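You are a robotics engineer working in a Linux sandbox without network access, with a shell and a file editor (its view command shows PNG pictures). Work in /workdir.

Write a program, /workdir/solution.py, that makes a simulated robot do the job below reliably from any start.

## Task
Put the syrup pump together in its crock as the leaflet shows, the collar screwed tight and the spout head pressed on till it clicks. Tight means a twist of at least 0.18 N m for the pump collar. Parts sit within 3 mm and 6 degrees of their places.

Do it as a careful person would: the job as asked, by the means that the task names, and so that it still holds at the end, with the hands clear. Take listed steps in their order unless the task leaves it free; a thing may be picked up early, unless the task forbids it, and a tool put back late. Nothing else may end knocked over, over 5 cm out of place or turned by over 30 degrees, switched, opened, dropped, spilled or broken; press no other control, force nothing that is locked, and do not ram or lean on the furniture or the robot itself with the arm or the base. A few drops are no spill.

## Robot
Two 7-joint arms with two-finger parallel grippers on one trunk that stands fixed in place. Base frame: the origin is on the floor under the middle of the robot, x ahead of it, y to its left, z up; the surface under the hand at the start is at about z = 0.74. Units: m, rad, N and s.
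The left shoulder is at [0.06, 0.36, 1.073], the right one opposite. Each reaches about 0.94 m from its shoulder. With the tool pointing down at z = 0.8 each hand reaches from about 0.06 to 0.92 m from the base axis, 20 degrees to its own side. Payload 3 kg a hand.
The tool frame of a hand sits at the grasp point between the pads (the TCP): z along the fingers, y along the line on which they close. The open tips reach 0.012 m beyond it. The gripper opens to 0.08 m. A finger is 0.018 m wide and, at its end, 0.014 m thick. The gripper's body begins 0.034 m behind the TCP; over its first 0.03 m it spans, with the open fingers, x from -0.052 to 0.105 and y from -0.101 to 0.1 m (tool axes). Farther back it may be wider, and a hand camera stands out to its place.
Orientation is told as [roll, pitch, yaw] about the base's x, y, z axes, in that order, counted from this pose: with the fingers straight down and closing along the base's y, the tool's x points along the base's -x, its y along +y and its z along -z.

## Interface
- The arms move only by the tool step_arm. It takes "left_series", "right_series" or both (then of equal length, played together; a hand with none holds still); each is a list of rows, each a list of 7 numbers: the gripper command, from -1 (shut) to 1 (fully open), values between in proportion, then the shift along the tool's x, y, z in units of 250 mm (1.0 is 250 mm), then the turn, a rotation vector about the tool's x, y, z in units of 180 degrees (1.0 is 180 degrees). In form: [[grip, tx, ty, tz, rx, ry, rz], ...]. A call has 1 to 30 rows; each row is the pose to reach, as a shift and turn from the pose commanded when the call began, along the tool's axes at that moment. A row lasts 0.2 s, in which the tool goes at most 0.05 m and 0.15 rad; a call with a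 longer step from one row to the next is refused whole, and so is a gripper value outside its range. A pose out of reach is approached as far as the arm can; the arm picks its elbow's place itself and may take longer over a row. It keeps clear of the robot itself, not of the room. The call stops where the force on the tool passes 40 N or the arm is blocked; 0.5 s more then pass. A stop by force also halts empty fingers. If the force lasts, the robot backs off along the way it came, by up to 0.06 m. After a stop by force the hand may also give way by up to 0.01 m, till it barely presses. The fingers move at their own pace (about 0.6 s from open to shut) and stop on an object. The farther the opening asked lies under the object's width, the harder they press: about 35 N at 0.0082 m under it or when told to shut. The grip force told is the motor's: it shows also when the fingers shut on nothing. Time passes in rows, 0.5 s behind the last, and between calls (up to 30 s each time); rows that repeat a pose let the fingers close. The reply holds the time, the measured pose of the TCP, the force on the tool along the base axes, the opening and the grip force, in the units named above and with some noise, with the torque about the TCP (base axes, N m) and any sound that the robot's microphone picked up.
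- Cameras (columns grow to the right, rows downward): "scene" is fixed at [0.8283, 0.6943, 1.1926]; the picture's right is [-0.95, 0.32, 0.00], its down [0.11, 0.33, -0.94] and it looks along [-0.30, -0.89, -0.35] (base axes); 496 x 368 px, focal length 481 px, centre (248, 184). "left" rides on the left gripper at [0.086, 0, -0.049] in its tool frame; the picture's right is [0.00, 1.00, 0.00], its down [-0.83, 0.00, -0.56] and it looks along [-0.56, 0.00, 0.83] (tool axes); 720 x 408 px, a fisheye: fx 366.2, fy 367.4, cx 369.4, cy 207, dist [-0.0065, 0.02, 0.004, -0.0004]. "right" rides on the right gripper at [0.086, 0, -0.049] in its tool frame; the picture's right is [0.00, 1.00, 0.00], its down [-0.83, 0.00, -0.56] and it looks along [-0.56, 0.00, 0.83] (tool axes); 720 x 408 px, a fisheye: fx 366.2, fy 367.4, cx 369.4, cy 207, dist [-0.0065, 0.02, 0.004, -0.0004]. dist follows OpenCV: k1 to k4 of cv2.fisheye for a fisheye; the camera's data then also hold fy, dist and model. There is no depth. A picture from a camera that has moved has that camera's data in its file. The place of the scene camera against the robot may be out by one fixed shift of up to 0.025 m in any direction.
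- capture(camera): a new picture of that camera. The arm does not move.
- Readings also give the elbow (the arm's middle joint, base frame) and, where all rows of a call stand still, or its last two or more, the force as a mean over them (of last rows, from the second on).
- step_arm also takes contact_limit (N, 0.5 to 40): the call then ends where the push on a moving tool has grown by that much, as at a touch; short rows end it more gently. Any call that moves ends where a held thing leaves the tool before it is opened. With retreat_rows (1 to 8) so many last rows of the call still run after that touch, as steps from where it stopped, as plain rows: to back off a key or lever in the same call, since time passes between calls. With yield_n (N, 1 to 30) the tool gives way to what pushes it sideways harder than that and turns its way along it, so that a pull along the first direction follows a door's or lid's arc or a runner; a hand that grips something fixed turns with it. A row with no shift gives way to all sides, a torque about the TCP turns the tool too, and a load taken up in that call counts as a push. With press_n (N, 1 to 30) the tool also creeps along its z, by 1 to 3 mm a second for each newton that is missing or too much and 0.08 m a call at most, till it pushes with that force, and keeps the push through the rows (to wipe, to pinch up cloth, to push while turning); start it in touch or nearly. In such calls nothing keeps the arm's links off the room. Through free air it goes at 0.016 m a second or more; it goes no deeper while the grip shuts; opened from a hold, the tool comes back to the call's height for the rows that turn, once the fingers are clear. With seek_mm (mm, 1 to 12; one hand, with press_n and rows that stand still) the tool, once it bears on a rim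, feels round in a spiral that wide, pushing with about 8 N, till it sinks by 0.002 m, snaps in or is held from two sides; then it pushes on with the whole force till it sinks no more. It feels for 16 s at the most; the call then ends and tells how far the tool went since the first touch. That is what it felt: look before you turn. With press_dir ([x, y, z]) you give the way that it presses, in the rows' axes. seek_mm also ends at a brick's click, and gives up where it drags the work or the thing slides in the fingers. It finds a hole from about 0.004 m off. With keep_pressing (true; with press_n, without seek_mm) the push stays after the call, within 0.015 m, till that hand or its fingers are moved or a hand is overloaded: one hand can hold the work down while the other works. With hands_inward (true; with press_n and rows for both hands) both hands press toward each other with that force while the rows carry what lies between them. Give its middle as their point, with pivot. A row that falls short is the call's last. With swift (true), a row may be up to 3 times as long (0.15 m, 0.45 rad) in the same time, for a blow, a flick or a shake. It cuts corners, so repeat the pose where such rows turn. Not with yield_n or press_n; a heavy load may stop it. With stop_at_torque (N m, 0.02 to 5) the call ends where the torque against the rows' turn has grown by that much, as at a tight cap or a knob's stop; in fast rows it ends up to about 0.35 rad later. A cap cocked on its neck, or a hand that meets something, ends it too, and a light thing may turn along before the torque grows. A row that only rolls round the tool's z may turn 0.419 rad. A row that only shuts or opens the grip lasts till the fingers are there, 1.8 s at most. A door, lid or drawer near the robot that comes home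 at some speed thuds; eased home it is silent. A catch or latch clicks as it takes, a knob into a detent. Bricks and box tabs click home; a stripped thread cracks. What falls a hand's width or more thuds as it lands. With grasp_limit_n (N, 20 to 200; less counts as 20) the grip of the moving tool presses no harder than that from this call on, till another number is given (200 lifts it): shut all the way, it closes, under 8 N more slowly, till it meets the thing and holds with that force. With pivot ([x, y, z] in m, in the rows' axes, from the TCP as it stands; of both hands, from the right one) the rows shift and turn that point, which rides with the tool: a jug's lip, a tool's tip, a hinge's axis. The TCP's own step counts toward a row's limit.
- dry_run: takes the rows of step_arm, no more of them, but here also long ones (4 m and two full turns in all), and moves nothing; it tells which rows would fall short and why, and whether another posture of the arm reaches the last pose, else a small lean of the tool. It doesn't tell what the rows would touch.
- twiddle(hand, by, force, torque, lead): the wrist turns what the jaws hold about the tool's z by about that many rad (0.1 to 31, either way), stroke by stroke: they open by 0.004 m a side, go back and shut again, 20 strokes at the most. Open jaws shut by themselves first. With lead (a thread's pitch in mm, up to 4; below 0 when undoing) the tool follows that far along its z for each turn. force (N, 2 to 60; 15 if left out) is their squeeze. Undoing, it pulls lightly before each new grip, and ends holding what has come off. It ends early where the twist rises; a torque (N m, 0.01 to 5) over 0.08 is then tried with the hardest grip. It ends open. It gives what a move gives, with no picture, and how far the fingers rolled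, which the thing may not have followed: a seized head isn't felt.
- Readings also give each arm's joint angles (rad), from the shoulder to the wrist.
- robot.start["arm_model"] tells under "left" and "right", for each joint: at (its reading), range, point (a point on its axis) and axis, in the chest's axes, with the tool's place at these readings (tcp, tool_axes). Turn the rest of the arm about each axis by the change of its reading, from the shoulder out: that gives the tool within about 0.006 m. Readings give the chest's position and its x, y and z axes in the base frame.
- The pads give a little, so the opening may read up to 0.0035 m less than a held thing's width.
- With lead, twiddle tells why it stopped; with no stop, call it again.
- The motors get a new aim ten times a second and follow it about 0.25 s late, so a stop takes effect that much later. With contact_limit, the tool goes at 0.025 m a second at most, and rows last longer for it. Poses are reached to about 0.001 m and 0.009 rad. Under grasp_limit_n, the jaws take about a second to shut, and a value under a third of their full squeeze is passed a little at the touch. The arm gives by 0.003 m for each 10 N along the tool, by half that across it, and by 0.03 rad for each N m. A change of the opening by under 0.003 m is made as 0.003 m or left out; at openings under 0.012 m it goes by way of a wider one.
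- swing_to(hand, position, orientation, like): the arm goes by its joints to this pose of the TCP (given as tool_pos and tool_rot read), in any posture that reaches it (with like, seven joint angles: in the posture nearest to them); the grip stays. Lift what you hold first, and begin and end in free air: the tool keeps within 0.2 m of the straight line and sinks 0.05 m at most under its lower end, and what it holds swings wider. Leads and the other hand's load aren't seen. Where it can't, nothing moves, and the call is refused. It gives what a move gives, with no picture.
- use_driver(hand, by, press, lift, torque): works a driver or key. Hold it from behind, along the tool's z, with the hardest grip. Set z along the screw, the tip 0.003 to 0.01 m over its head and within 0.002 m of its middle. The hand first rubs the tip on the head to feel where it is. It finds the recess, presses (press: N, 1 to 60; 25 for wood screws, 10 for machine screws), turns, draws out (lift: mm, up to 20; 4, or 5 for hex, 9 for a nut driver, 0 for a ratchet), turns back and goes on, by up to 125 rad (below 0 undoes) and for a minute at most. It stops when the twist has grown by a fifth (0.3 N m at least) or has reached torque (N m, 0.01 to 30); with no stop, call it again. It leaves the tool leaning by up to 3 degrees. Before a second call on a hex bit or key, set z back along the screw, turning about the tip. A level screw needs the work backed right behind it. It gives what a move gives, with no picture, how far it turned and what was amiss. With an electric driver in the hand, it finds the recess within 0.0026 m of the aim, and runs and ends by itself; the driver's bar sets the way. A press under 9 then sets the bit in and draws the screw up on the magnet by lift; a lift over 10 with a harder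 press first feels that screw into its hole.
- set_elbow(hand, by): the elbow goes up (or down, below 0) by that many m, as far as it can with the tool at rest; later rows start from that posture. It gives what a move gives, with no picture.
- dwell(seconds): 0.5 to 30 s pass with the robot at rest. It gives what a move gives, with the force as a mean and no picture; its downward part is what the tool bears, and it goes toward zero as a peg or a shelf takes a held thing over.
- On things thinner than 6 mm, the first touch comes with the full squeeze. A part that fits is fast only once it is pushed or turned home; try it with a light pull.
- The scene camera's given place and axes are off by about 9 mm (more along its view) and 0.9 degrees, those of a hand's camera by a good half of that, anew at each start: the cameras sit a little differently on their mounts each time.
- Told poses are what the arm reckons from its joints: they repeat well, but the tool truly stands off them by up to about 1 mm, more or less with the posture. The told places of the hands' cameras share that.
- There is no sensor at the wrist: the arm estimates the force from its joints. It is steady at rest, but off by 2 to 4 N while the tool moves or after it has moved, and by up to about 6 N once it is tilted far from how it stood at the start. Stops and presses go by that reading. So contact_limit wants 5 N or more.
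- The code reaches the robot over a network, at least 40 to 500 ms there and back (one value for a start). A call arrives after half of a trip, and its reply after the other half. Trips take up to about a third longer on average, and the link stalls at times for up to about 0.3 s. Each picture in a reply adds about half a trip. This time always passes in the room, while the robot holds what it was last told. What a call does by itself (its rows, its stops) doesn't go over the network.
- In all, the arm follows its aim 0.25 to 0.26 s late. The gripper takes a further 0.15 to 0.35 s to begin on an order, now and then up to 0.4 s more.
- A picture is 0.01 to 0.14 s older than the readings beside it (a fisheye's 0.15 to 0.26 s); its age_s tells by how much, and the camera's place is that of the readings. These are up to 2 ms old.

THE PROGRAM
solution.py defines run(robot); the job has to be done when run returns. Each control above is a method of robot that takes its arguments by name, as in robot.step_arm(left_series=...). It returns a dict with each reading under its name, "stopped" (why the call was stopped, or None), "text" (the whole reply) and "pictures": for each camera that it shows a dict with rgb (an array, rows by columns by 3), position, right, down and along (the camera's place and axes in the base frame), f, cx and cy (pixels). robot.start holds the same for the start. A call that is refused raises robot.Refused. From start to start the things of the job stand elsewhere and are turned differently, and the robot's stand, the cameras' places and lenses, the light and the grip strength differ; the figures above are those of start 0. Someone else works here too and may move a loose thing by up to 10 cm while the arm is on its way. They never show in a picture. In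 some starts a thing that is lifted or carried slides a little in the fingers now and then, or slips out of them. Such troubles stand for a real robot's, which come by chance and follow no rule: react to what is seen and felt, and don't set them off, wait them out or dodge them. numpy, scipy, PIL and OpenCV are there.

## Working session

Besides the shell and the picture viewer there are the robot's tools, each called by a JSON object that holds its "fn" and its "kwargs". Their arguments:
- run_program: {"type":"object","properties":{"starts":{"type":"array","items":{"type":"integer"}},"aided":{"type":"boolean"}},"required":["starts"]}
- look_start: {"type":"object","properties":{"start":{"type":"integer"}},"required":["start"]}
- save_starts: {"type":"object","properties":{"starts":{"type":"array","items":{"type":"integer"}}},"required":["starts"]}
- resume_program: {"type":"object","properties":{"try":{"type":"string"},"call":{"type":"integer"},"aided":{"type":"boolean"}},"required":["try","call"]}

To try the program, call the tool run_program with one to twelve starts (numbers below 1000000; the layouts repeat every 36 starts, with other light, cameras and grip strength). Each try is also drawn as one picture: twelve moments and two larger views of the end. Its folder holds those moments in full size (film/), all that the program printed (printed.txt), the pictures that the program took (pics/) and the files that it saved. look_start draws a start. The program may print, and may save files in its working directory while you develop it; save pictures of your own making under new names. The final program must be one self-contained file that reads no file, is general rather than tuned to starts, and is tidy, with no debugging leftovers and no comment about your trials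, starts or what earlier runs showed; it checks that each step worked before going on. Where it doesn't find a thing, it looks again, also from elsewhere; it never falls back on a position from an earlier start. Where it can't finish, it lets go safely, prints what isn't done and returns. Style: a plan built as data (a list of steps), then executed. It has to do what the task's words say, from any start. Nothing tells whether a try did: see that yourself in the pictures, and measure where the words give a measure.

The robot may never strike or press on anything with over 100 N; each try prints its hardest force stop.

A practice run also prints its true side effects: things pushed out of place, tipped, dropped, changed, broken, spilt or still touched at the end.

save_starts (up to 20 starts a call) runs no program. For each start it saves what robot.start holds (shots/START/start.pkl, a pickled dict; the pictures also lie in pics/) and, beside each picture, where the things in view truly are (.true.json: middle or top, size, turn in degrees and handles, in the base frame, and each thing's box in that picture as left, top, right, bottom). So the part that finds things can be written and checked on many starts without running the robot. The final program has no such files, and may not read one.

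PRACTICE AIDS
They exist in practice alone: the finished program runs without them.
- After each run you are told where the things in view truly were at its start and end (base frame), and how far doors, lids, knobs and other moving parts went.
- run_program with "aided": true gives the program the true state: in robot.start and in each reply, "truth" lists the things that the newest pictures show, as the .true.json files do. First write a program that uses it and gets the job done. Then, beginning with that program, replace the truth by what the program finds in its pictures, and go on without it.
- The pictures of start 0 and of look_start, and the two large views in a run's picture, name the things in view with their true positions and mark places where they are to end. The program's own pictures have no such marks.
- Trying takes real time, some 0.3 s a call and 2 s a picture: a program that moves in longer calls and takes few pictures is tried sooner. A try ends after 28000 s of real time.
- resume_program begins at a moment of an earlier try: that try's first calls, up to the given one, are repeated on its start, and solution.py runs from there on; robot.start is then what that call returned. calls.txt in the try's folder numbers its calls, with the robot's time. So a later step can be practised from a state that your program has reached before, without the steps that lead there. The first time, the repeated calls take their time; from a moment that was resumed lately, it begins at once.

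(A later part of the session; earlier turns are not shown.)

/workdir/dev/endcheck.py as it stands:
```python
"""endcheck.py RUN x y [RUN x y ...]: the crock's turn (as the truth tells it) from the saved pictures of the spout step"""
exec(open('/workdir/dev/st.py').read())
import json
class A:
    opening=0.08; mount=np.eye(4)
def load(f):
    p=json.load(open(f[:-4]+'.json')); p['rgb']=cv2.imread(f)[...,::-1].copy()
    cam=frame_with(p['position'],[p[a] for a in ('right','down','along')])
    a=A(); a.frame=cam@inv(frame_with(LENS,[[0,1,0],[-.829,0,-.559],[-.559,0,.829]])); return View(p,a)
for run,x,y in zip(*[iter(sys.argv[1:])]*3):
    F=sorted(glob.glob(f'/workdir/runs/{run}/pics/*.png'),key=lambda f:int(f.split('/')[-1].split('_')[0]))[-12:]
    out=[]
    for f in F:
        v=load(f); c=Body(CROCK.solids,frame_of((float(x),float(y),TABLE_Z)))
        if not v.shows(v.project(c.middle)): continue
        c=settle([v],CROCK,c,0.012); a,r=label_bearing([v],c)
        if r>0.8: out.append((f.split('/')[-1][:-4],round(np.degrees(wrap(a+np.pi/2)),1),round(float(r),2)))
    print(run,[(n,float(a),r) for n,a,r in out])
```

View /workdir/runs/093_start4036/film.png

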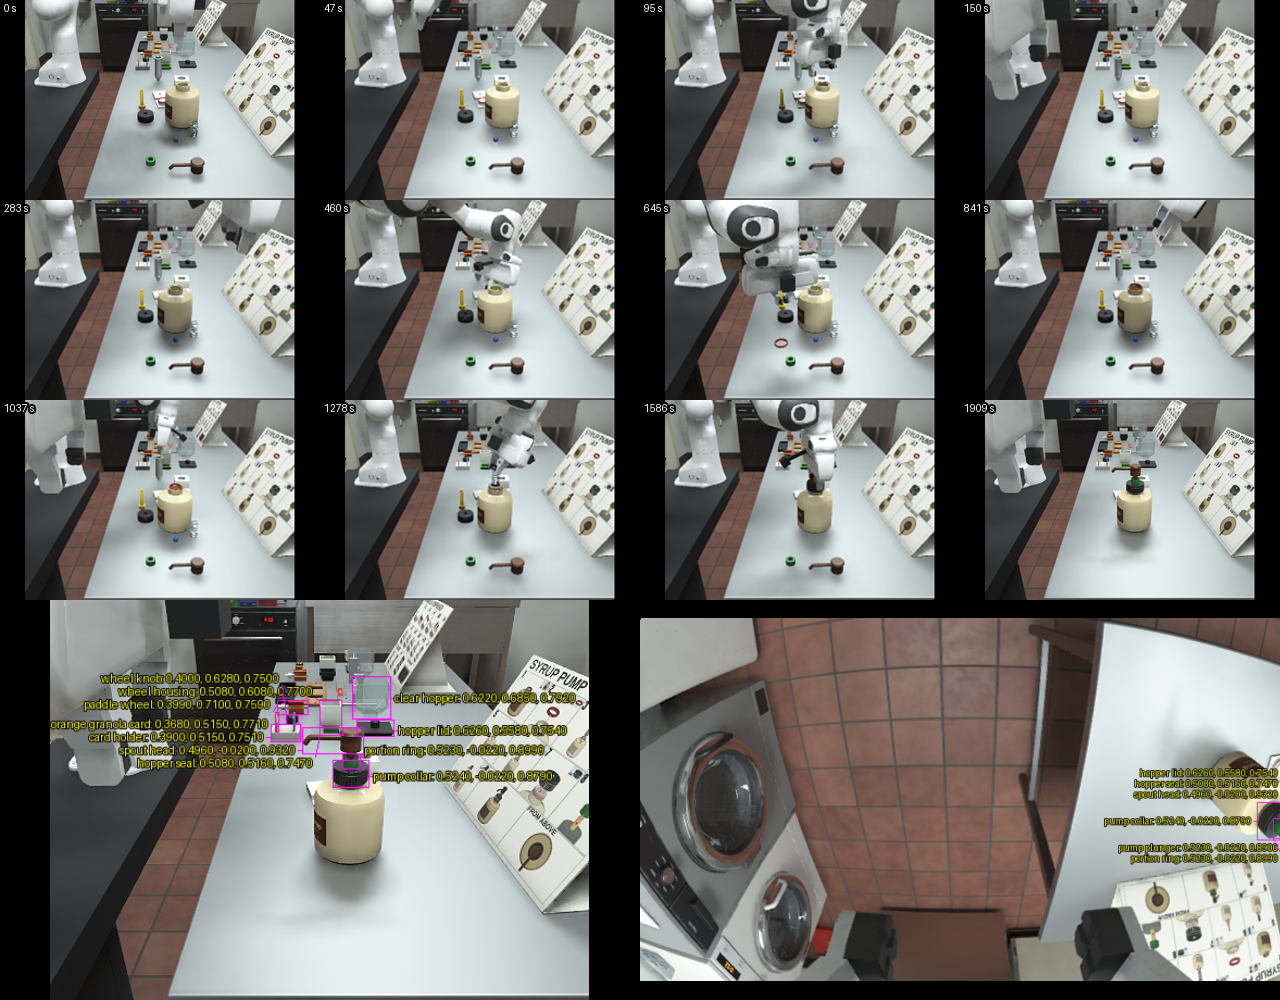

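{"fn": "run_program", "kwargs": {"starts": [4055,4056,4059,4062,4063,4065]}}

```text
start 4055: the program ran to its end; ended at 2079 s after 1109 calls; force stops 0; side effects: none; picture: runs/094_start4055/film.png
truly, at the start (base frame, m): neck seal middle [0.506, 0.041, 0.759], turned -137.0 degrees; pump barrel middle [0.868, 0.163, 0.796], turned -29.0 degrees; valve ball middle [0.634, -0.025, 0.748], turned -175.0 degrees; pump spring middle [0.581, -0.214, 0.765], turned 37.0 degrees; pump plunger middle [0.791, -0.056, 0.779], turned -7.0 degrees; portion ring middle [0.415, -0.093, 0.747], turned 64.0 degrees; pump collar middle [0.418, -0.313, 0.752], turned 103.0 degrees; spout head middle [0.37, -0.163, 0.755], turned 132.0 degrees; syrup pump leaflet middle [0.686, -0.326, 0.873], turned -139.0 degrees; syrup crock middle [0.601, -0.106, 0.809], turned -135.0 degrees; valve rest middle [0.529, 0.063, 0.75], turned -137.0 degrees; drying block middle [0.76, 0.025, 0.765], turned -135.0 degrees; orange granola card middle [0.837, 0.387, 0.771], turned -135.0 degrees; teal muesli card middle [0.868, 0.356, 0.771], turned -135.0 degrees; card holder middle [0.852, 0.371, 0.751], turned -135.0 degrees
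truly, at the end (base frame, m): pump plunger middle [0.602, -0.107, 0.89], turned 146.0 degrees; portion ring middle [0.601, -0.106, 0.899], turned -153.0 degrees; pump collar middle [0.601, -0.106, 0.879], turned 101.0 degrees; spout head middle [0.582, -0.087, 0.932], turned -135.0 degrees
Mishap at the portion ring: the fingers don't hold the portion ring.
Mishap at the spout head: the left arm stopped: stopped in row 1 (left hand): the held thing left the tool.
Mishap at the spout head: the right arm stopped: stopped in row 4 (right hand): the held thing left the tool.
The pump is put together, the collar is tight and the spout head has clicked.

start 4056: the program ran to its end; ended at 1471 s after 710 calls; force stops 0; side effects: none; picture: runs/094_start4056/film.png
truly, at the start (base frame, m): neck seal middle [0.562, 0.09, 0.759], turned -146.0 degrees; pump barrel middle [0.715, -0.011, 0.796], turned 30.0 degrees; valve ball middle [0.792, -0.037, 0.748], turned 139.0 degrees; pump spring middle [0.756, -0.129, 0.765], turned 149.0 degrees; pump plunger middle [0.587, -0.217, 0.779], turned 86.0 degrees; portion ring middle [0.489, -0.205, 0.747], turned 140.0 degrees; pump collar middle [0.524, -0.128, 0.752], turned -52.0 degrees; spout head middle [0.442, -0.007, 0.755], turned 174.0 degrees; valve rest middle [0.588, 0.107, 0.75], turned -146.0 degrees; syrup pump leaflet middle [0.842, -0.267, 0.873], turned -129.0 degrees; syrup crock middle [0.636, -0.071, 0.809], turned -135.0 degrees; drying block middle [0.791, 0.057, 0.765], turned -135.0 degrees; orange granola card middle [0.872, 0.422, 0.771], turned -135.0 degrees; teal muesli card middle [0.903, 0.391, 0.771], turned -135.0 degrees; card holder middle [0.887, 0.407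, 0.751], turned -135.0 degrees
truly, at the end (base frame, m): portion ring middle [0.638, -0.071, 0.899], turned -86.0 degrees; pump collar middle [0.637, -0.071, 0.879], turned 12.0 degrees; spout head middle [0.617, -0.053, 0.932], turned -132.0 degrees
The pump is put together, the collar is tight and the spout head has clicked.

start 4059: the program ran to its end; ended at 1382 s after 709 calls; force stops 0; side effects: none; picture: runs/094_start4059/film.png
truly, at the start (base frame, m): neck seal middle [0.676, 0.215, 0.759], turned -109.0 degrees; pump barrel middle [0.73, 0.154, 0.796], turned 41.0 degrees; valve ball middle [0.502, 0.066, 0.748], turned -25.0 degrees; pump spring middle [0.845, 0.256, 0.765], turned -25.0 degrees; pump plunger middle [0.783, 0.223, 0.779], turned -146.0 degrees; portion ring middle [0.311, -0.032, 0.747], turned -67.0 degrees; pump collar middle [0.54, -0.265, 0.752], turned 128.0 degrees; spout head middle [0.425, -0.142, 0.755], turned -65.0 degrees; valve rest middle [0.687, 0.245, 0.75], turned -109.0 degrees; syrup pump leaflet middle [0.816, -0.254, 0.873], turned -139.0 degrees; syrup crock middle [0.636, 0.0, 0.809], turned -135.0 degrees; drying block middle [0.795, 0.131, 0.765], turned -135.0 degrees
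truly, at the end (base frame, m): pump plunger middle [0.637, 0.001, 0.89], turned 176.0 degrees; portion ring middle [0.637, 0.001, 0.899], turned 41.0 degrees; pump collar middle [0.637, 0.001, 0.879], turned -91.0 degrees; spout head middle [0.618, 0.021, 0.932], turned -135.0 degrees
The pump is put together, the collar is tight and the spout head has clicked.

start 4062: the program ran to its end; ended at 1293 s after 693 calls; force stops 0; side effects: none; picture: runs/094_start4062/film.png
truly, at the start (base frame, m): neck seal middle [0.71, 0.212, 0.759], turned -112.0 degrees; pump barrel middle [0.904, 0.172, 0.796], turned 108.0 degrees; valve ball middle [0.575, 0.216, 0.748], turned -39.0 degrees; pump spring middle [0.525, 0.09, 0.765], turned 117.0 degrees; pump plunger middle [0.824, 0.364, 0.779], turned -17.0 degrees; portion ring middle [0.627, 0.165, 0.747], turned 151.0 degrees; pump collar middle [0.524, -0.137, 0.752], turned -167.0 degrees; spout head middle [0.535, -0.015, 0.755], turned -163.0 degrees; syrup crock middle [0.672, 0.035, 0.809], turned -135.0 degrees; valve rest middle [0.722, 0.242, 0.75], turned -112.0 degrees; syrup pump leaflet middle [0.865, -0.174, 0.873], turned -121.0 degrees
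truly, at the end (base frame, m): pump plunger middle [0.673, 0.035, 0.89], turned 25.0 degrees; portion ring middle [0.673, 0.035, 0.899], turned 36.0 degrees; pump collar middle [0.673, 0.035, 0.879], turned -80.0 degrees; spout head middle [0.654, 0.055, 0.932], turned -136.0 degrees
The pump is put together, the collar is tight and the spout head has clicked.

start 4063: the program ran to its end; ended at 1738 s after 930 calls; force stops 0; side effects: none; picture: runs/094_start4063/film.png
truly, at the start (base frame, m): neck seal middle [0.631, 0.067, 0.759], turned -146.0 degrees; pump barrel middle [0.53, 0.079, 0.796], turned 11.0 degrees; valve ball middle [0.445, 0.003, 0.748], turned 72.0 degrees; pump spring middle [0.64, 0.173, 0.765], turned -21.0 degrees; pump plunger middle [0.551, -0.218, 0.779], turned 141.0 degrees; portion ring middle [0.605, -0.224, 0.747], turned -46.0 degrees; pump collar middle [0.46, -0.226, 0.752], turned -80.0 degrees; spout head middle [0.395, -0.103, 0.755], turned -102.0 degrees; valve rest middle [0.658, 0.085, 0.75], turned -146.0 degrees; syrup crock middle [0.601, -0.106, 0.809], turned -135.0 degrees; syrup pump leaflet middle [0.812, -0.319, 0.873], turned -139.0 degrees; drying block middle [0.76, 0.025, 0.765], turned -135.0 degrees
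truly, at the end (base frame, m): pump plunger middle [0.574, -0.129, 0.89], turned 51.0 degrees; portion ring middle [0.574, -0.128, 0.899], turned 10.0 degrees; pump collar middle [0.574, -0.129, 0.879], turned -22.0 degrees; spout head middle [0.555, -0.108, 0.932], turned -137.0 degrees
Mishap at the neck seal: room had to be made at the neck seal.
Mishap at the spring: the left arm stopped: stopped in row 19 (left hand): the held thing left the tool.
The pump is put together, the collar is tight and the spout head has clicked.

start 4065: the program ran to its end; ended at 2419 s after 1391 calls; force stops 1, the hardest at 40 N; side effects: sy collar on the floor; picture: runs/094_start4065/film.png
truly, at the start (base frame, m): neck seal middle [0.612, 0.105, 0.759], turned -137.0 degrees; pump barrel middle [0.742, -0.047, 0.796], turned -39.0 degrees; valve ball middle [0.422, 0.062, 0.748], turned 134.0 degrees; pump spring middle [0.584, -0.222, 0.765], turned -54.0 degrees; pump plunger middle [0.478, 0.027, 0.779], turned -120.0 degrees; portion ring middle [0.684, -0.107, 0.747], turned 2.0 degrees; pump collar middle [0.338, -0.048, 0.752], turned -114.0 degrees; spout head middle [0.527, -0.165, 0.755], turned -88.0 degrees; valve rest middle [0.635, 0.127, 0.75], turned -137.0 degrees; syrup crock middle [0.601, -0.035, 0.809], turned -135.0 degrees; syrup pump leaflet middle [0.744, -0.313, 0.873], turned -131.0 degrees; drying block middle [0.76, 0.095, 0.765], turned -135.0 degrees
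truly, at the end (base frame, m): neck seal middle [0.602, -0.035, 0.879], turned -124.0 degrees; pump barrel middle [0.601, -0.035, 0.83], turned 124.0 degrees; pump plunger middle [0.601, -0.035, 0.89], turned -164.0 degrees; portion ring middle [0.684, -0.107, 0.747], turned 2.0 degrees; pump collar middle [-0.367, -0.743, 0.028], turned 152.0 degrees; spout head middle [0.527, -0.165, 0.755], turned -88.0 degrees
Mishap at the neck seal: the right arm stopped: stopped in row 11 (right hand): the force on the tool passed its limit at 40 N (the readings are from after the stop).
Mishap at the collar: the left arm stopped: stopped in row 20 (left hand): the held thing left the tool.
Mishap at the collar: the right arm stopped: stopped in row 19 (right hand): the held thing left the tool.
Mishap at the collar: the collar is not to be seen.
Mishap at the collar: the collar is not to be seen.
Mishap at the collar: the collar is not to be seen.
Mishap at the collar: the collar is not to be seen.
Not done: collar, portion ring, spout head.
```

View /workdir/runs/094_start4065/film.png

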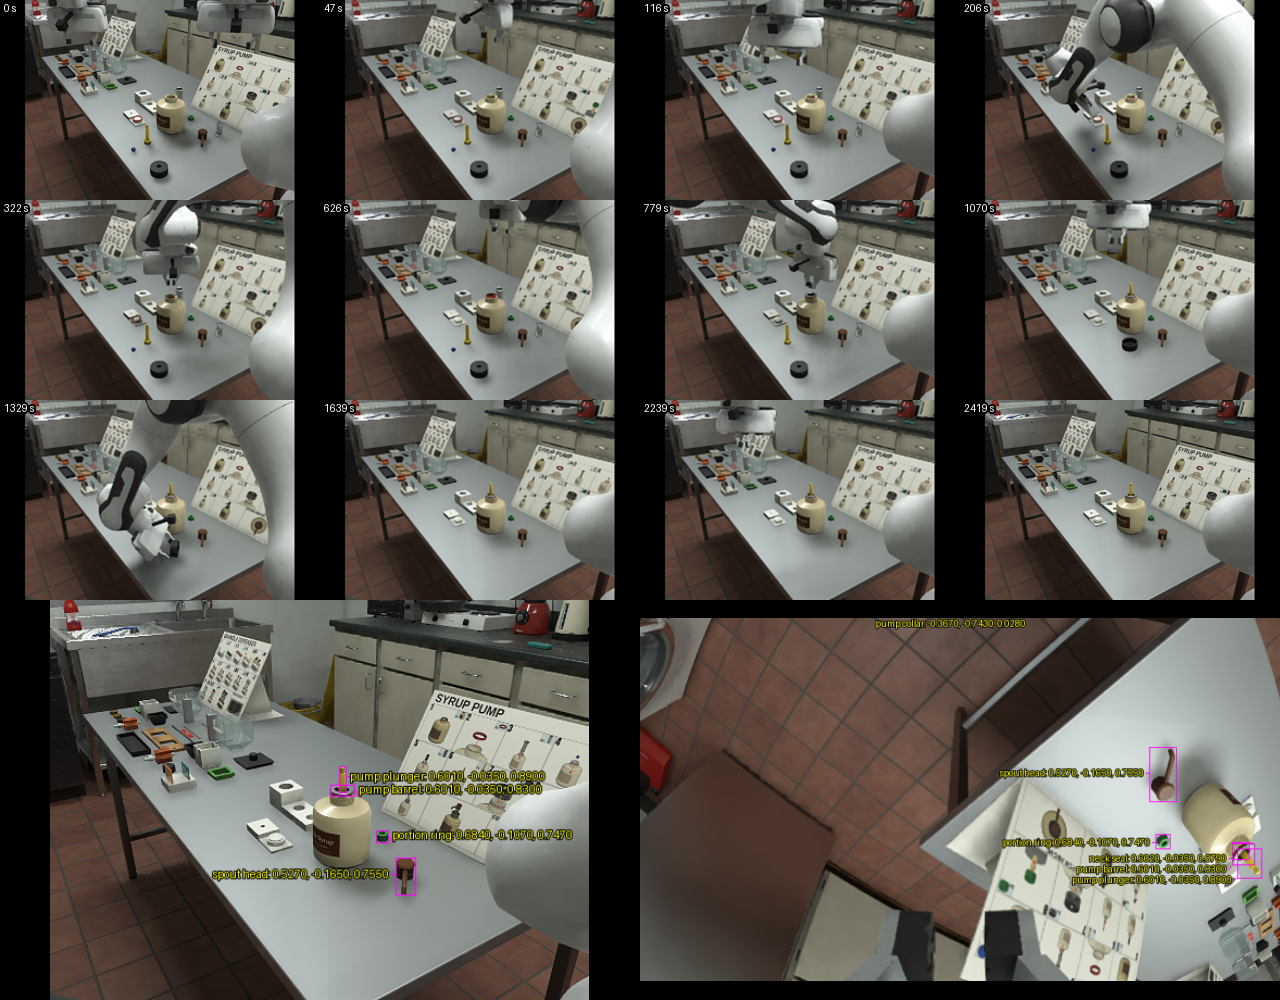

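```bash
cd /workdir; ls runs/094_start4065 runs/094_start4065/film; wc -l runs/094_start4065/calls.txt; head -5 runs/094_start4065/calls.txt; grep -n -i -E "left the tool|passed its limit|thud" runs/094_start4065/calls.txt | cut -c1-250; ls runs/094_start4065/pics | grep png | tr '\n' ' '
```

```text
runs/094_start4065:
calls.txt
film
film.png
pics
printed.txt
solution.py

runs/094_start4065/film:
00_0s.png
01_47s.png
02_116s.png
03_206s.png
04_322s.png
05_626s.png
06_779s.png
07_1070s.png
08_1329s.png
09_1639s.png
10_2239s.png
11_2419s.png
1391 runs/094_start4065/calls.txt
1 1.8 s swing_to
2 4.2 s swing_to
3 6.6 s swing_to
4 7.7 s dwell
5 7.8 s capture
000_left.png 000_right.png 000_scene.png 006_left.png 011_right.png 016_right.png 021_right.png 025_right.png 030_right.png 035_right.png 040_right.png 044_right.png 051_right.png 057_right.png 062_right.png 069_right.png 076_right.png 083_left.png 088_left.png 093_left.png 097_left.png 1002_right.png 1006_right.png 1010_right.png 1014_right.png 1018_right.png 1022_right.png 1027_left.png 102_left.png 1031_left.png 1035_left.png 1039_left.png 1043_left.png 1047_left.png 1052_right.png 1057_right.png 1064_left.png 1068_left.png 1072_left.png 1076_left.png 107_left.png 1080_left.png 1084_left.png 1089_right.png 1093_right.png 1097_right.png 1101_right.png 1105_right.png 1109_right.png 1113_right.png 1119_right.png 1124_right.png 1129_right.png 112_left.png 1134_right.png 1139_right.png 1144_right.png 1149_right.png 1159_left.png 1163_right.png 1167_right.png 1171_right.png 1175_right.png 1179_right.png 117_left.png 1183_right.png 1187_right.png 1192_left.png 1196_left.png 1200_left.png 1204_left.png 1208_left.png 1212_left.png 1217_right.png 121_left.png 1222_right.png 1229_left.png 1233_left.png 1237_left.png 1241_left.png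 1245_left.png 1249_left.png 1254_right.png 1258_right.png 1262_right.png 1266_right.png 126_left.png 1270_right.png 1274_right.png 1278_right.png 1283_right.png 1288_right.png 1294_right.png 1299_right.png 1304_right.png 1309_right.png 1314_right.png 1323_left.png 1327_right.png 132_left.png 1331_right.png 1335_right.png 1339_right.png 1343_right.png 1347_right.png 1351_right.png 1356_left.png 1361_left.png 1365_left.png 1369_left.png 1373_left.png 1377_left.png 1382_right.png 1387_right.png 138_left.png 1393_left.png 1397_left.png 1401_left.png 1405_left.png 1409_left.png 1413_left.png 1418_right.png 1422_right.png 1426_right.png 1430_right.png 1434_right.png 1438_right.png 1443_right.png 1448_right.png 1453_right.png 1458_right.png 147_right.png 154_right.png 173_left.png 177_right.png 181_right.png 186_right.png 190_right.png 194_right.png 199_right.png 203_right.png 208_left.png 213_left.png 217_left.png 221_left.png 225_left.png 230_left.png 236_right.png 242_right.png 249_left.png 255_left.png 260_left.png 266_left.png 272_left.png 279_left.png 301_left.png 308_right.png 313_right.png 319_right.png 324_right.png 331_right.png 337_right.png 353_right.png 356_right.png 369_right.png 393_right.png 398_right.png 405_right.png 411_right.png 420_right.png 427_right.png 430_right.png 445_right.png 459_right.png 464_right.png 472_left.png 478_left.png 489_left.png 495_left.png 498_left.png 513_right.png 520_right.png 526_right.png 537_right.png 542_right.png 545_right.png 560_right.png 566_right.png 572_right.png 582_right.png 587_right.png 590_right.png 604_right.png 609_right.png 617_left.png 623_left.png 634_left.png 647_left.png 651_right.png 655_right.png 659_right.png 663_right.png 667_right.png 671_right.png 675_right.png 680_left.png 684_left.png 688_left.png 692_left.png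 697_left.png 701_left.png 706_right.png 711_right.png 716_right.png 722_right.png 727_right.png 732_right.png 737_right.png 742_right.png 749_right.png 754_right.png 774_right.png 780_right.png 785_right.png 790_right.png 796_right.png 802_right.png 814_right.png 826_left.png 830_right.png 834_right.png 838_right.png 842_right.png 846_right.png 850_right.png 854_right.png 859_left.png 864_left.png 868_left.png 872_left.png 876_left.png 880_left.png 885_right.png 890_right.png 896_left.png 900_left.png 904_left.png 909_left.png 913_left.png 917_left.png 922_right.png 926_right.png 930_right.png 934_right.png 938_right.png 942_right.png 947_left.png 952_left.png 958_left.png 963_left.png 969_right.png 974_right.png 979_right.png 984_right.png 993_left.png 998_right.png 
```

```bash
cd /workdir; timeout 550 python3 dev/endcheck.py 094_start4055 .601 -.106 094_start4056 .637 -.071 094_start4059 .637 .001 094_start4062 .673 .035 094_start4063 .574 -.129
```

```text
094_start4055 [('1120_left', -134.5, 0.98)]
094_start4056 [('714_left', -130.0, 0.91)]
094_start4059 []
094_start4062 [('695_left', -135.0, 0.99)]
094_start4063 [('937_left', -136.5, 1.0)]
```

```bash
cd /workdir; cmp solution.py final_v2.py && echo same; awk '$2>1230 && $2<1420' runs/094_start4065/calls.txt | tr '\n' ';' | cut -c1-3000; echo; cat src/60_plan.py
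```

```text
same
703 1233.2 s step_arm;704 1234.2 s step_arm;705 1239.0 s step_arm;706 1239.8 s step_arm;707 1241.3 s step_arm;708 1242.7 s step_arm;709 1244.3 s step_arm;710 1246.7 s step_arm;711 1249.2 s swing_to;712 1254.1 s step_arm;713 1255.2 s dwell;714 1255.3 s capture;715 1257.4 s step_arm;716 1260.1 s swing_to;717 1265.1 s step_arm;718 1266.2 s dwell;719 1266.3 s capture;720 1268.3 s step_arm;721 1271.2 s swing_to;722 1275.9 s step_arm;723 1277.0 s dwell;724 1277.1 s capture;725 1279.0 s step_arm;726 1281.8 s swing_to;727 1286.7 s step_arm;728 1287.8 s dwell;729 1287.9 s capture;730 1301.0 s step_arm;731 1304.9 s swing_to;732 1305.8 s step_arm;733 1311.4 s step_arm;734 1312.5 s dwell;735 1312.6 s capture;736 1318.9 s step_arm;737 1319.7 s step_arm;738 1320.5 s step_arm;739 1321.2 s step_arm;740 1322.3 s dwell;741 1322.4 s capture;742 1323.3 s step_arm;743 1324.2 s step_arm;744 1325.0 s step_arm;745 1329.2 s step_arm;746 1330.0 s step_arm;747 1330.7 s step_arm;748 1331.5 s step_arm;749 1333.3 s step_arm;750 1334.5 s step_arm;751 1335.6 s dwell;752 1335.6 s capture;753 1337.8 s step_arm;754 1342.3 s step_arm;755 1343.5 s step_arm;756 1344.3 s step_arm;757 1345.9 s step_arm;758 1347.1 s step_arm;759 1348.6 s step_arm;760 1349.6 s step_arm;761 1352.9 s swing_to;762 1355.3 s swing_to;763 1356.3 s dwell;764 1356.4 s capture;765 1358.9 s swing_to;766 1361.2 s swing_to;767 1362.3 s dwell;768 1362.3 s capture;769 1364.6 s swing_to;770 1365.8 s step_arm;771 1366.9 s dwell;772 1366.9 s capture;773 1368.8 s swing_to;774 1369.8 s step_arm;775 1370.9 s dwell;776 1370.9 s capture;777 1372.7 s swing_to;778 1373.6 s step_arm;779 1374.7 s dwell;780 1374.8 s capture;781 1377.0 s swing_to;782 1378.4 s step_arm;783 1379.5 s dwell;784 1379.6 s capture;785 1381.8 s swing_to;786 1382.8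 s step_arm;787 1383.9 s dwell;788 1384.0 s capture;789 1385.8 s swing_to;790 1387.0 s step_arm;791 1388.0 s dwell;792 1388.1 s capture;793 1390.7 s swing_to;794 1392.8 s swing_to;795 1394.0 s step_arm;796 1395.0 s dwell;797 1395.1 s capture;798 1397.0 s swing_to;799 1398.2 s step_arm;800 1399.2 s dwell;801 1399.3 s capture;802 1400.9 s swing_to;803 1402.1 s step_arm;804 1403.2 s dwell;805 1403.3 s capture;806 1405.1 s swing_to;807 1406.1 s step_arm;808 1407.2 s dwell;809 1407.2 s capture;810 1408.9 s swing_to;811 1409.9 s step_arm;812 1411.0 s dwell;813 1411.1 s capture;814 1413.1 s swing_to;815 1414.2 s step_arm;816 1415.3 s dwell;817 1415.4 s capture;

# ---------------------------------------------------------------- the plan


@dataclass(frozen=True)
class Step:
    """How one part is fitted. Heights and widths are in m."""
    kind: Kind
    finish: str  # "set down", "centre", "push home", "drop in", "screw tight", "click on", "lay aside" or "tip up"
    tips: float  # the fingertips' height over the part's foot
    gape: float  # the jaws' opening around the part
    widths: tuple  # the least and the most that they are open when they hold it
    seat: float = 0.0  # the part's foot over its guide's, when it is home
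    short: float = 0.001  # how far over its seat the part is when the hand has lowered it
    play: float = 0.003  # how much sooner than that it may come to a stop
    guide: Kind = CROCK  # the thing on whose axis it goes
    squeeze: float = 40.0  # in N
    push: float = TOUCH  # in N, the most with which it is lowered


PLAN = [
    Step(SEAL, "centre", tips=0.0006, gape=0.058, widths=(0.014, 0.024), seat=0.135, short=0.0024, play=0.007, squeeze=20.0),
    Step(BARREL, "push home", tips=0.1035, gape=0.066, widths=(0.041, 0.047), seat=0.0335, short=0.0015, push=15.0),
    Step(BALL, "drop in", tips=0.0025, gape=0.032, widths=(0.011, 0.018), seat=0.021, short=0.091, guide=BARREL),
    Step(SPRING, "drop in", tips=0.038, gape=0.042, widths=(0.02, 0.026), seat=0.026, short=0.05, guide=BARREL),
    Step(PLUNGER, "set down", tips=0.046, gape=0.036, widths=(0.009, 0.014), seat=0.076, guide=BARREL),
    Step(COLLAR, "screw tight", tips=0.0175, gape=0.076, widths=(0.05, 0.057), seat=0.1274, short=0.009),
    Step(RING, "set down", tips=0.003, gape=0.044, widths=(0.022, 0.028), seat=0.0237, short=0.0, guide=COLLAR),
    Step(SPOUT, "click on", tips=0.0105, gape=0.056, widths=(0.03, 0.038), seat=0.0497, short=0.0087, guide=COLLAR),
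]

# The jaws can't get hold of the seal round its post. It is tipped up there, taken by its wall and laid flat on the table first.
TIP_UP = Step(SEAL, "tip up", tips=-0.0002, gape=0.009, widths=())  # so wide that the seal can't slip over the fingers
BY_WALL = Step(SEAL, "lay aside", tips=0.0006, gape=0.02, widths=(0.002, 0.01), squeeze=20.0)
ACROSS = Step(SEAL, "lay aside", tips=0.0006, gape=0.058, widths=(0.003, 0.024), squeeze=20.0)

# These parts are taken in another way if they lie on their sides, as they would swing round between the fingers.
LYING = {step.kind: step for step in (
    Step(BARREL, "drop in", tips=0.067, gape=0.058, widths=(0.028, 0.035), short=0.048, play=0.012, push=15.0),
    Step(PLUNGER, "lay aside", tips=0.036, gape=0.044, widths=(0.009, 0.014)),
    Step(SPOUT, "lay aside", tips=-0.004, gape=0.056, widths=(0.03, 0.038), short=0.0055),
)}

# Where the crock or the block leaves the hand no room at a part, it is slid this far aside, once at the most.
SLIDE = 0.037
SLIDE_BLOCK = Step(BLOCK, "lay aside", tips=0.032, gape=0.08, widths=(0.055, 0.064))
SLIDE_BY_NECK = Step(CROCK, "lay aside", tips=0.125, gape=0.076, widths=(0.042, 0.05))
SLIDE_BY_COLLAR = Step(CROCK, "lay aside", tips=0.1455, gape=0.076, widths=(0.05, 0.057))
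```

```bash
cd /workdir; python3 - <<'P'
import cv2,numpy as np
R='runs/094_start4065/pics/'
N=['749_right','754_right','774_right','780_right','785_right','790_right','796_right','802_right','814_right']
I=[cv2.putText(cv2.resize(cv2.imread(R+n+'.png'),(540,306)),n,(5,20),0,.6,(0,255,255),2) for n in N]
cv2.imwrite('/tmp/m4065.png',np.vstack([np.hstack(I[i:i+3]) for i in (0,3,6)]))
P
```

```text
(no output)
```

View /tmp/m4065.png

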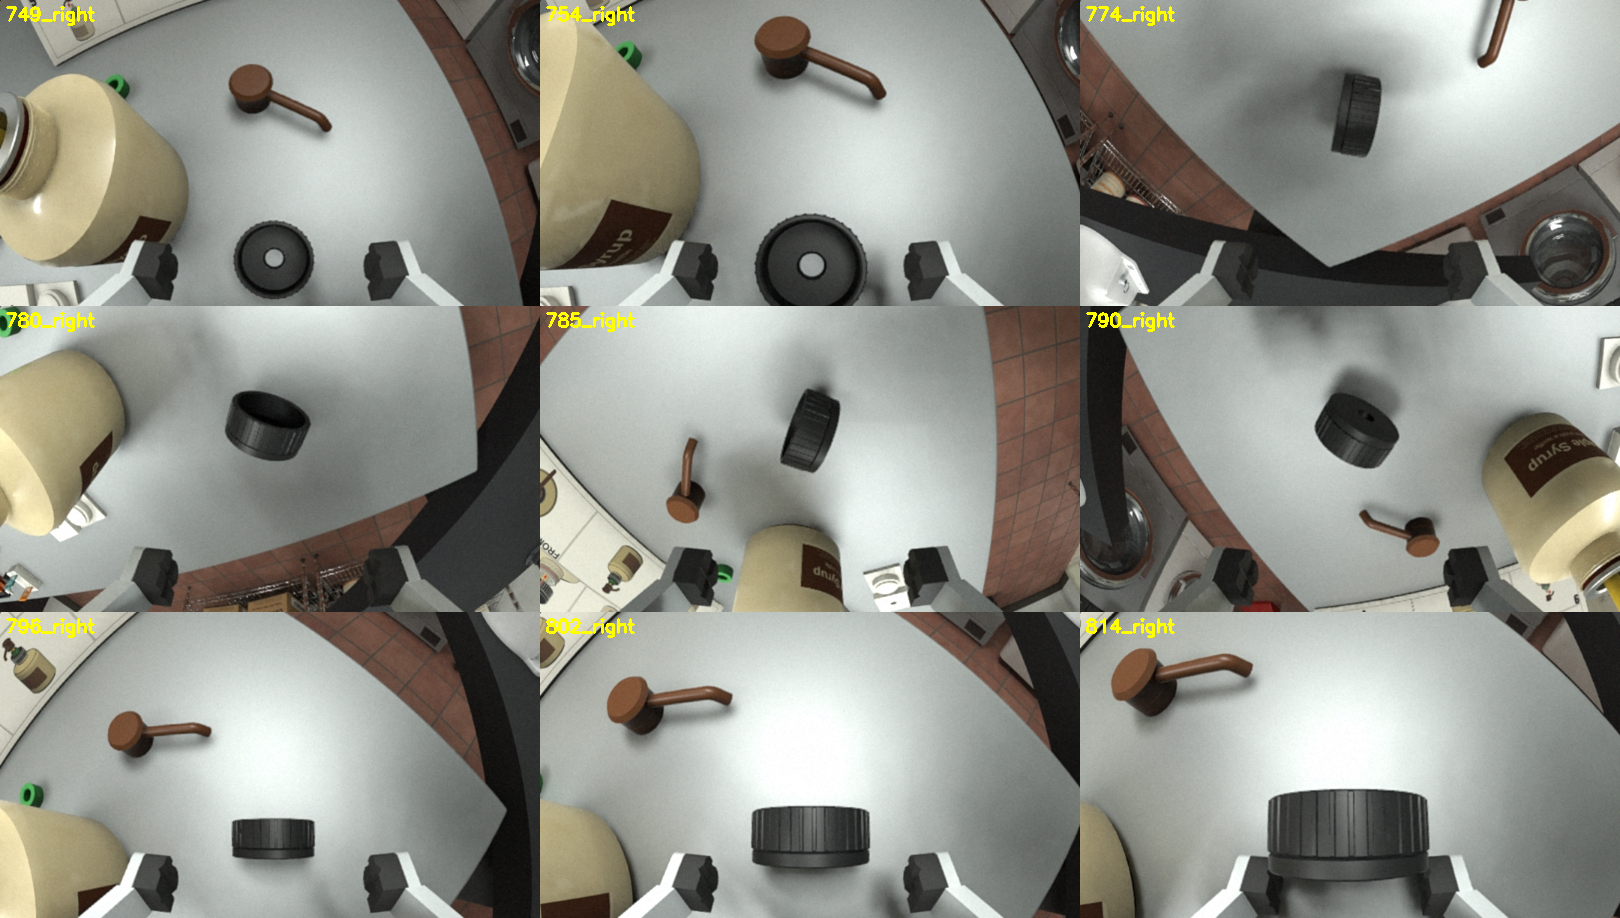

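View /workdir/runs/094_start4059/film.png

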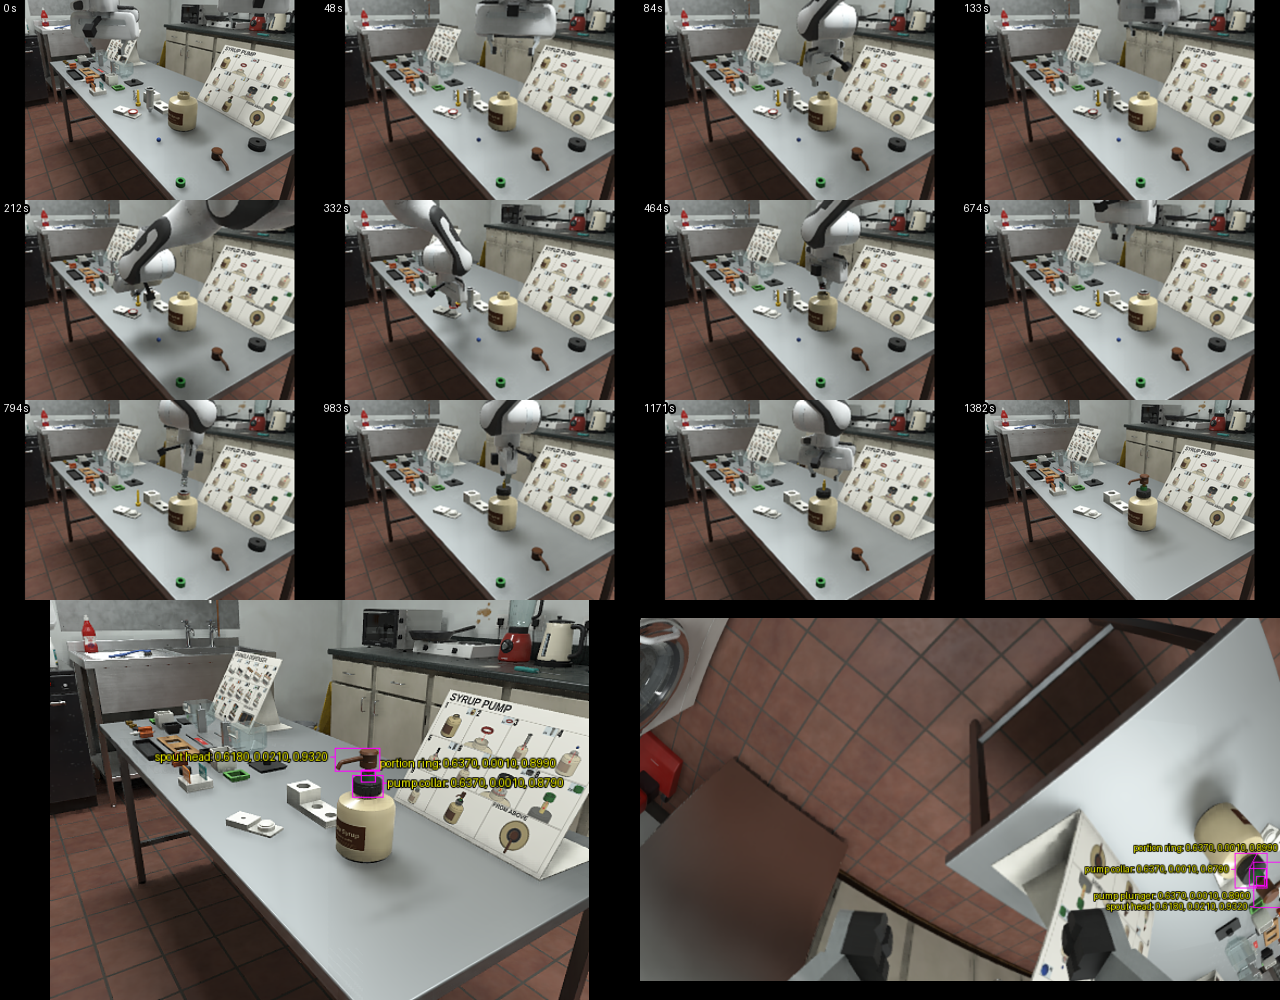

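```bash
cd /workdir; grep -n "def carry_over" -A42 src/70_scene.py; cat src/10_arm.py
```

```text
109:    def carry_over(self, arm, load, goal, like):
110-        """Carries a load, given as points in the tool frame, to over the goal, as low as the things on the way allow."""
111-        obstacles = self.obstacles()
112-        things = cKDTree(np.vstack(obstacles))
113-        lowest = max(goal[2, 3], arm.frame[2, 3])
114-        for z in np.arange(lowest, max(lowest, TRAVEL_Z) + 0.03, 0.03):
115-            start, end = (raised(frame, z - frame[2, 3]) for frame in (arm.frame, goal))
116-            start, end = arm.nearest_in_reach(start, arm.read("joint angles"))[0], arm.nearest_in_reach(end, like)[0]
117-            frames, forearms = arm.arc(start, end, like)
118-            if (things.query(np.vstack([carry(frame, load) for frame in (start, *frames)]))[0].min() > 0.012
119-                    and all(crowding(*row, 0.08, *obstacles, margin=0.015) < 1 for row in zip(frames[:-1], forearms))):
120-                break
121-        note("carry", z, goal[2, 3], len(frames))
122-        arm.follow(np.vstack([line(arm.frame, start, 0.035), frames]))
123-
124-    def look(self, arm):
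125-        self.link.call("dwell", seconds=0.5)
126-        return View(self.link.call("capture", camera=arm.side)["pictures"][arm.side], arm)
127-
128-    def look_from(self, arm, frame):
129-        """A view from this tool frame, or from as near to it as there is reach and room."""
130-        frame, angles = arm.nearest_in_reach(frame)
131-        forearm, obstacles = arm.chain.forearm(angles[None])[0], self.obstacles()
132-        while frame[2, 3] < TRAVEL_Z and crowding(frame, forearm, 0.08, *obstacles, margin=0.005) > 1:
133-            frame, forearm = raised(frame, 0.01), forearm + 0.01 * UP
134-        frame = arm.nearest_in_reach(frame)[0]
135-        self.swing(arm, frame)
136-        stopped = frame[2, 3] < TRAVEL_Z - 0.005 and arm.move(frame)
137-        arm.check(stopped != FELL_SHORT and stopped)
138-        return self.look(arm)
139-
140-    def look_round(self, point, turns):
141-        arm = self.nearest_arm(point)
142-        return [self.look_from(arm, hand_frame(point, arm.facing(point) + turn)) for turn in turns]
143-
144-    def look_into_crock(self):
145-        arm = self.nearest_arm(self.crock.foot)
146-        tipped = [hand_frame(np.zeros(3), arm.facing(self.crock.foot) + turn, 0.35) for turn in (0, 1, -1, 2, -2)]
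147-        frames = np.array([frame_of(self.crock.foot + 0.31 * UP - carry(frame, LENS)) @ frame for frame in tipped])
148-        return self.look_from(arm, frames[np.minimum(arm.chain.solve(frames)[1], 0.36).argmax()])
149-
150-    def sweep(self, arm, places=SWEEP):
151-        x, y, _ = self.crock.foot
# ---------------------------------------------------------------- arms

TRAVEL_Z = 1.10
PARKED = np.array([0.38, 0.5, TRAVEL_Z + 0.02])  # for the left hand
STRAIGHT_ELBOW = 0.45
EASY_POSTURE = (0.0, 0.3, 0.0, 1.6, 0.0, 1.3, 0.0)
TOUCH = 6.0
FELL_SHORT = "it fell short"
SLIPPED = "left the tool"


class Chain:
    """An arm's joints. The third is kept at zero, which keeps the elbow up."""

    def __init__(self, model, chest):
        self.at = np.array(model["at"])
        self.low, self.high = np.array(model["range"]).T
        self.low[3] = STRAIGHT_ELBOW
        self.points = carry(chest, np.array(model["point"]))
        self.axes = unit(np.array(model["axis"])) @ chest[:3, :3].T
        self.outward = np.sign(self.points[0, 1])
        self.tool = chest @ frame_with(model["tcp"], model["tool_axes"])

    def place(self, angles):
        """For each row of angles: the joints' points, their axes, and the tool frame."""
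        moved, joint = np.tile(np.eye(4), (2, len(angles), 1, 1))
        points, axes = [], []
        for point, axis, turns in zip(self.points, self.axes, (angles - self.at).T):
            points.append(moved[:, :3, :3] @ point + moved[:, :3, 3])
            axes.append(moved[:, :3, :3] @ axis)
            joint[:, :3, :3] = Rotation.from_rotvec(turns[:, None] * axis).as_matrix()
            joint[:, :3, 3] = point - joint[:, :3, :3] @ point
            moved = moved @ joint
        return np.stack(points, 1), np.stack(axes, 1), moved @ self.tool

    def forearm(self, angles):
        """For each row of angles: the corners of the forearm's middle line, which bends round the wrist's inner side."""
        points, axes, _ = self.place(angles)
        wrist = points[:, 5]
        knuckle = points[:, 6] + axes[:, 6] * ((wrist - points[:, 6]) * axes[:, 6]).sum(1, keepdims=True)
        bend, root = wrist - 0.076 * self.outward * axes[:, 5], wrist + 0.25 * self.outward * axes[:, 4]
        return np.stack([knuckle, wrist, bend, root, points[:, 3]], 1)

    def solve(self, frames, like=EASY_POSTURE):
        """For each tool frame: the joint angles, and how far the tightest of them is from its end (-1 if out of reach)."""
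        angles = np.broadcast_to(like, (len(frames), 7)) * [1, 1, 0, 1, 1, 1, 0]
        for _ in range(16):
            points, axes, tool = self.place(angles)
            miss = np.hstack([frames[:, :3, 3] - tool[:, :3, 3], 0.3 * (frames[:, :3, 2] - tool[:, :3, 2])])
            slopes = np.dstack([np.cross(axes, tool[:, None, :3, 3] - points), 0.3 * np.cross(axes, tool[:, None, :3, 2])])
            slopes[:, [2, 6]] = 0
            change = np.linalg.solve(slopes @ slopes.transpose(0, 2, 1) + 1e-4 * np.eye(7), slopes @ miss[..., None])[..., 0]
            angles = np.clip(angles + 0.5 * change / np.maximum(np.abs(change).max(1, keepdims=True), 0.5), self.low, self.high)
        now, wanted = tool[:, :3, 0], frames[:, :3, 0]
        roll = np.arctan2((np.cross(now, wanted) * axes[:, 6]).sum(1), (now * wanted).sum(1))
        middle = (self.low[6] + self.high[6]) / 2
        angles[:, 6] = middle + wrap(roll - middle)
        slack = np.minimum(angles - self.low, self.high - angles).min(1)
        return angles, np.where(norm(miss, axis=1) < 0.001, slack, -1.0)


class Link:
    """Calls the robot and keeps its newest readings."""

    def __init__(self, robot):
        self.robot = robot
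        self.readings = dict(robot.start)

    def call(self, control, **arguments):
        reply = getattr(self.robot, control)(**arguments)
        self.readings.update(reply)
        return reply


class Arm:
    """Moves one hand to tool frames given in the base frame."""

    def __init__(self, link, side):
        self.link, self.side = link, side
        chest = frame_with(link.readings["chest position"], link.readings["chest axes"])
        self.chain = Chain(link.readings["arm_model"][side], chest)
        self.shoulder, self.outward = self.chain.points[0], self.chain.outward
        self.grip = 1.0
        self.mount = np.eye(4)  # where the camera truly sits, from where it is told to

    def read(self, name):
        return np.array(self.link.readings[f"{self.side}_{name}"], float)

    @property
    def frame(self):
        return hand_frame(self.read("tool_pos"), *self.read("tool_rot")[::-1])

    @property
    def opening(self):
        return float(self.read("opening"))

    def play(self, steps, **options):
        """Plays shifts and turns along the tool's axes, one pair a row."""
        rows = [[self.grip, *map(float, np.divide(shift, 0.25)), *map(float, np.divide(turn, np.pi))] for shift, turn in steps]
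        return self.link.call("step_arm", **{f"{self.side}_series": rows}, **options)

    def hold(self, rows=2, **options):
        return self.play([(np.zeros(3), np.zeros(3))] * rows, **options)

    def jaws(self, width, rows=2, **options):
        self.grip = float(np.clip(width / 0.04 - 1, -1, 1))
        return self.hold(rows, **options)

    def visit(self, frames, **options):
        """Goes through the frames, one a row. Returns why it didn't get to the last, or None."""
        start = self.frame
        moves = [difference(start, frame) for frame in frames]
        stopped = self.play([(shift @ start[:3, :3], turn) for shift, turn in moves], **options)["stopped"]
        shift, turn = difference(self.frame, frames[-1])
        return stopped or (FELL_SHORT if norm(shift) > 0.008 or norm(turn) > 0.06 else None)

    def move(self, goal, step=0.01, **options):
        return self.visit(line(self.frame, goal, step), **options)

    def check(self, stopped):
        if stopped:
            raise Trouble(f"the {self.side} arm stopped: {stopped}")

    def follow(self, frames):
        for first in range(0, len(frames), 30):
            part = frames[first:first + 30]
            stopped = self.visit(part)
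            self.check(self.move(part[-1]) if stopped == FELL_SHORT else stopped)

    def go(self, goal, step=0.01):
        """Goes straight to the goal, by default so slowly that a bump stays well under 100 N."""
        self.follow(line(self.frame, goal, step))

    def creep(self, goal):
        """Goes to a goal nearby with care; friction in the joints makes the repeats necessary."""
        for _ in range(3):
            self.go(goal)
            if norm(difference(self.frame, goal)[0]) < 0.0003:
                break

    def feel(self, goal, near=0.002, force=TOUCH):
        """Goes toward the goal till it is that near or something is in the way, and returns how far is left."""
        left, progress = norm(difference(self.frame, goal)[0]), np.inf
        while left > near and progress > 0.0025:
            shift = difference(self.frame, goal)[0]
            stopped = self.move(frame_of(shift * (min(0.06 / left, 1) - 1)) @ goal, step=0.002, contact_limit=force)
            self.check(SLIPPED in (stopped or "") and stopped)
            progress = left - norm(difference(self.frame, goal)[0])
            left -= progress
        return left

    def reach(self, goal):
        """Feels its way to the goal, and settles there."""
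        if self.feel(goal) > 0.003:
            raise Trouble(f"something is in the {self.side} hand's way")
        self.creep(goal)

    def press(self, force, rows=8):
        return self.hold(rows, press_n=force, press_dir=(-UP @ self.frame[:3, :3]).tolist())

    def let_go(self, width):
        self.move(raised(self.frame, 0.001))
        self.jaws(width, 3)
        self.move(self.frame @ frame_of(-0.015 * UP), step=0.005)
        self.go(raised(self.frame, 0.045))

    def nearest_in_reach(self, frame, like=EASY_POSTURE):
        """The frame, shifted toward the shoulder or away from it as far as it has to be, and the joint angles for it."""
        inward = unit((self.shoulder - frame[:3, 3]) * [1, 1, 0])
        frames = np.array([frame_of(by * inward) @ frame for by in sorted(0.01 * np.arange(-12, 40), key=abs)])
        angles, slack = self.chain.solve(frames, like)
        best = np.minimum(slack, 0.35).argmax()
        return frames[best], angles[best]

    def overhead(self, frame, like):
        return self.nearest_in_reach(raised(frame, max(TRAVEL_Z - frame[2, 3], 0)), like)

    def rise(self):
        if self.frame[2, 3] < TRAVEL_Z - 0.03:
            self.go(self.overhead(self.frame, self.read("joint angles"))[0], step=0.035)

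    def arc(self, start, end, like):
        """Tool frames, one a row, and their forearms, on a level way along which the joints turn evenly."""
        now = self.read("joint angles")
        first, last = self.chain.solve(start[None], now)[0][0], self.chain.solve(end[None], like)[0][0]
        first[6] = now[6] + wrap(first[6] - now[6])
        angles = np.linspace(first, last, 300)
        frames = self.chain.place(angles)[2]
        frames[:, 2, 3] = np.linspace(start[2, 3], end[2, 3], len(frames))
        frames[-1] = end
        moves = [difference(*pair) for pair in zip(frames, frames[1:])]
        time = np.cumsum([0] + [max(norm(shift) / 0.04, norm(turn) / 0.12) for shift, turn in moves])
        rows = np.minimum(np.searchsorted(time, np.linspace(0, time[-1], int(time[-1]) + 2)[1:]), len(frames) - 1)
        rows[-1] = len(frames) - 1
        return frames[rows], self.chain.forearm(angles[rows])

    def swing(self, goal, like=EASY_POSTURE):
        """Rises, and swings over the things on the table till it is over the goal."""
        self.rise()
        above, angles = self.overhead(goal, like)
        roll_pitch_yaw = Rotation.from_matrix(above[:3, :3] @ hand_frame(np.zeros(3))[:3, :3]).as_euler("xyz")
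        try:
            self.check(self.link.call("swing_to", hand=self.side, position=above[:3, 3].tolist(),
                                      orientation=roll_pitch_yaw.tolist(), like=angles.tolist())["stopped"])
        except self.link.robot.Refused:
            note("swing refused")
            self.follow(self.arc(self.frame, above, angles)[0])

    def park(self):
        place = PARKED * [1, self.outward, 1]
        if norm(self.frame[:3, 3] - place) > 0.03:
            self.swing(hand_frame(place))

    def clear_of_other(self, points):
        """Whether the hand can work at these points while the other one is parked."""
        return norm(points[..., :2] - PARKED[:2] * [1, -self.outward], axis=-1) > 0.32

    def facing(self, point):
        """The yaw at which the wrist is near the middle of its range when the hand is over the point."""
        return bearing(point - self.shoulder) - 0.5 * self.outward
```

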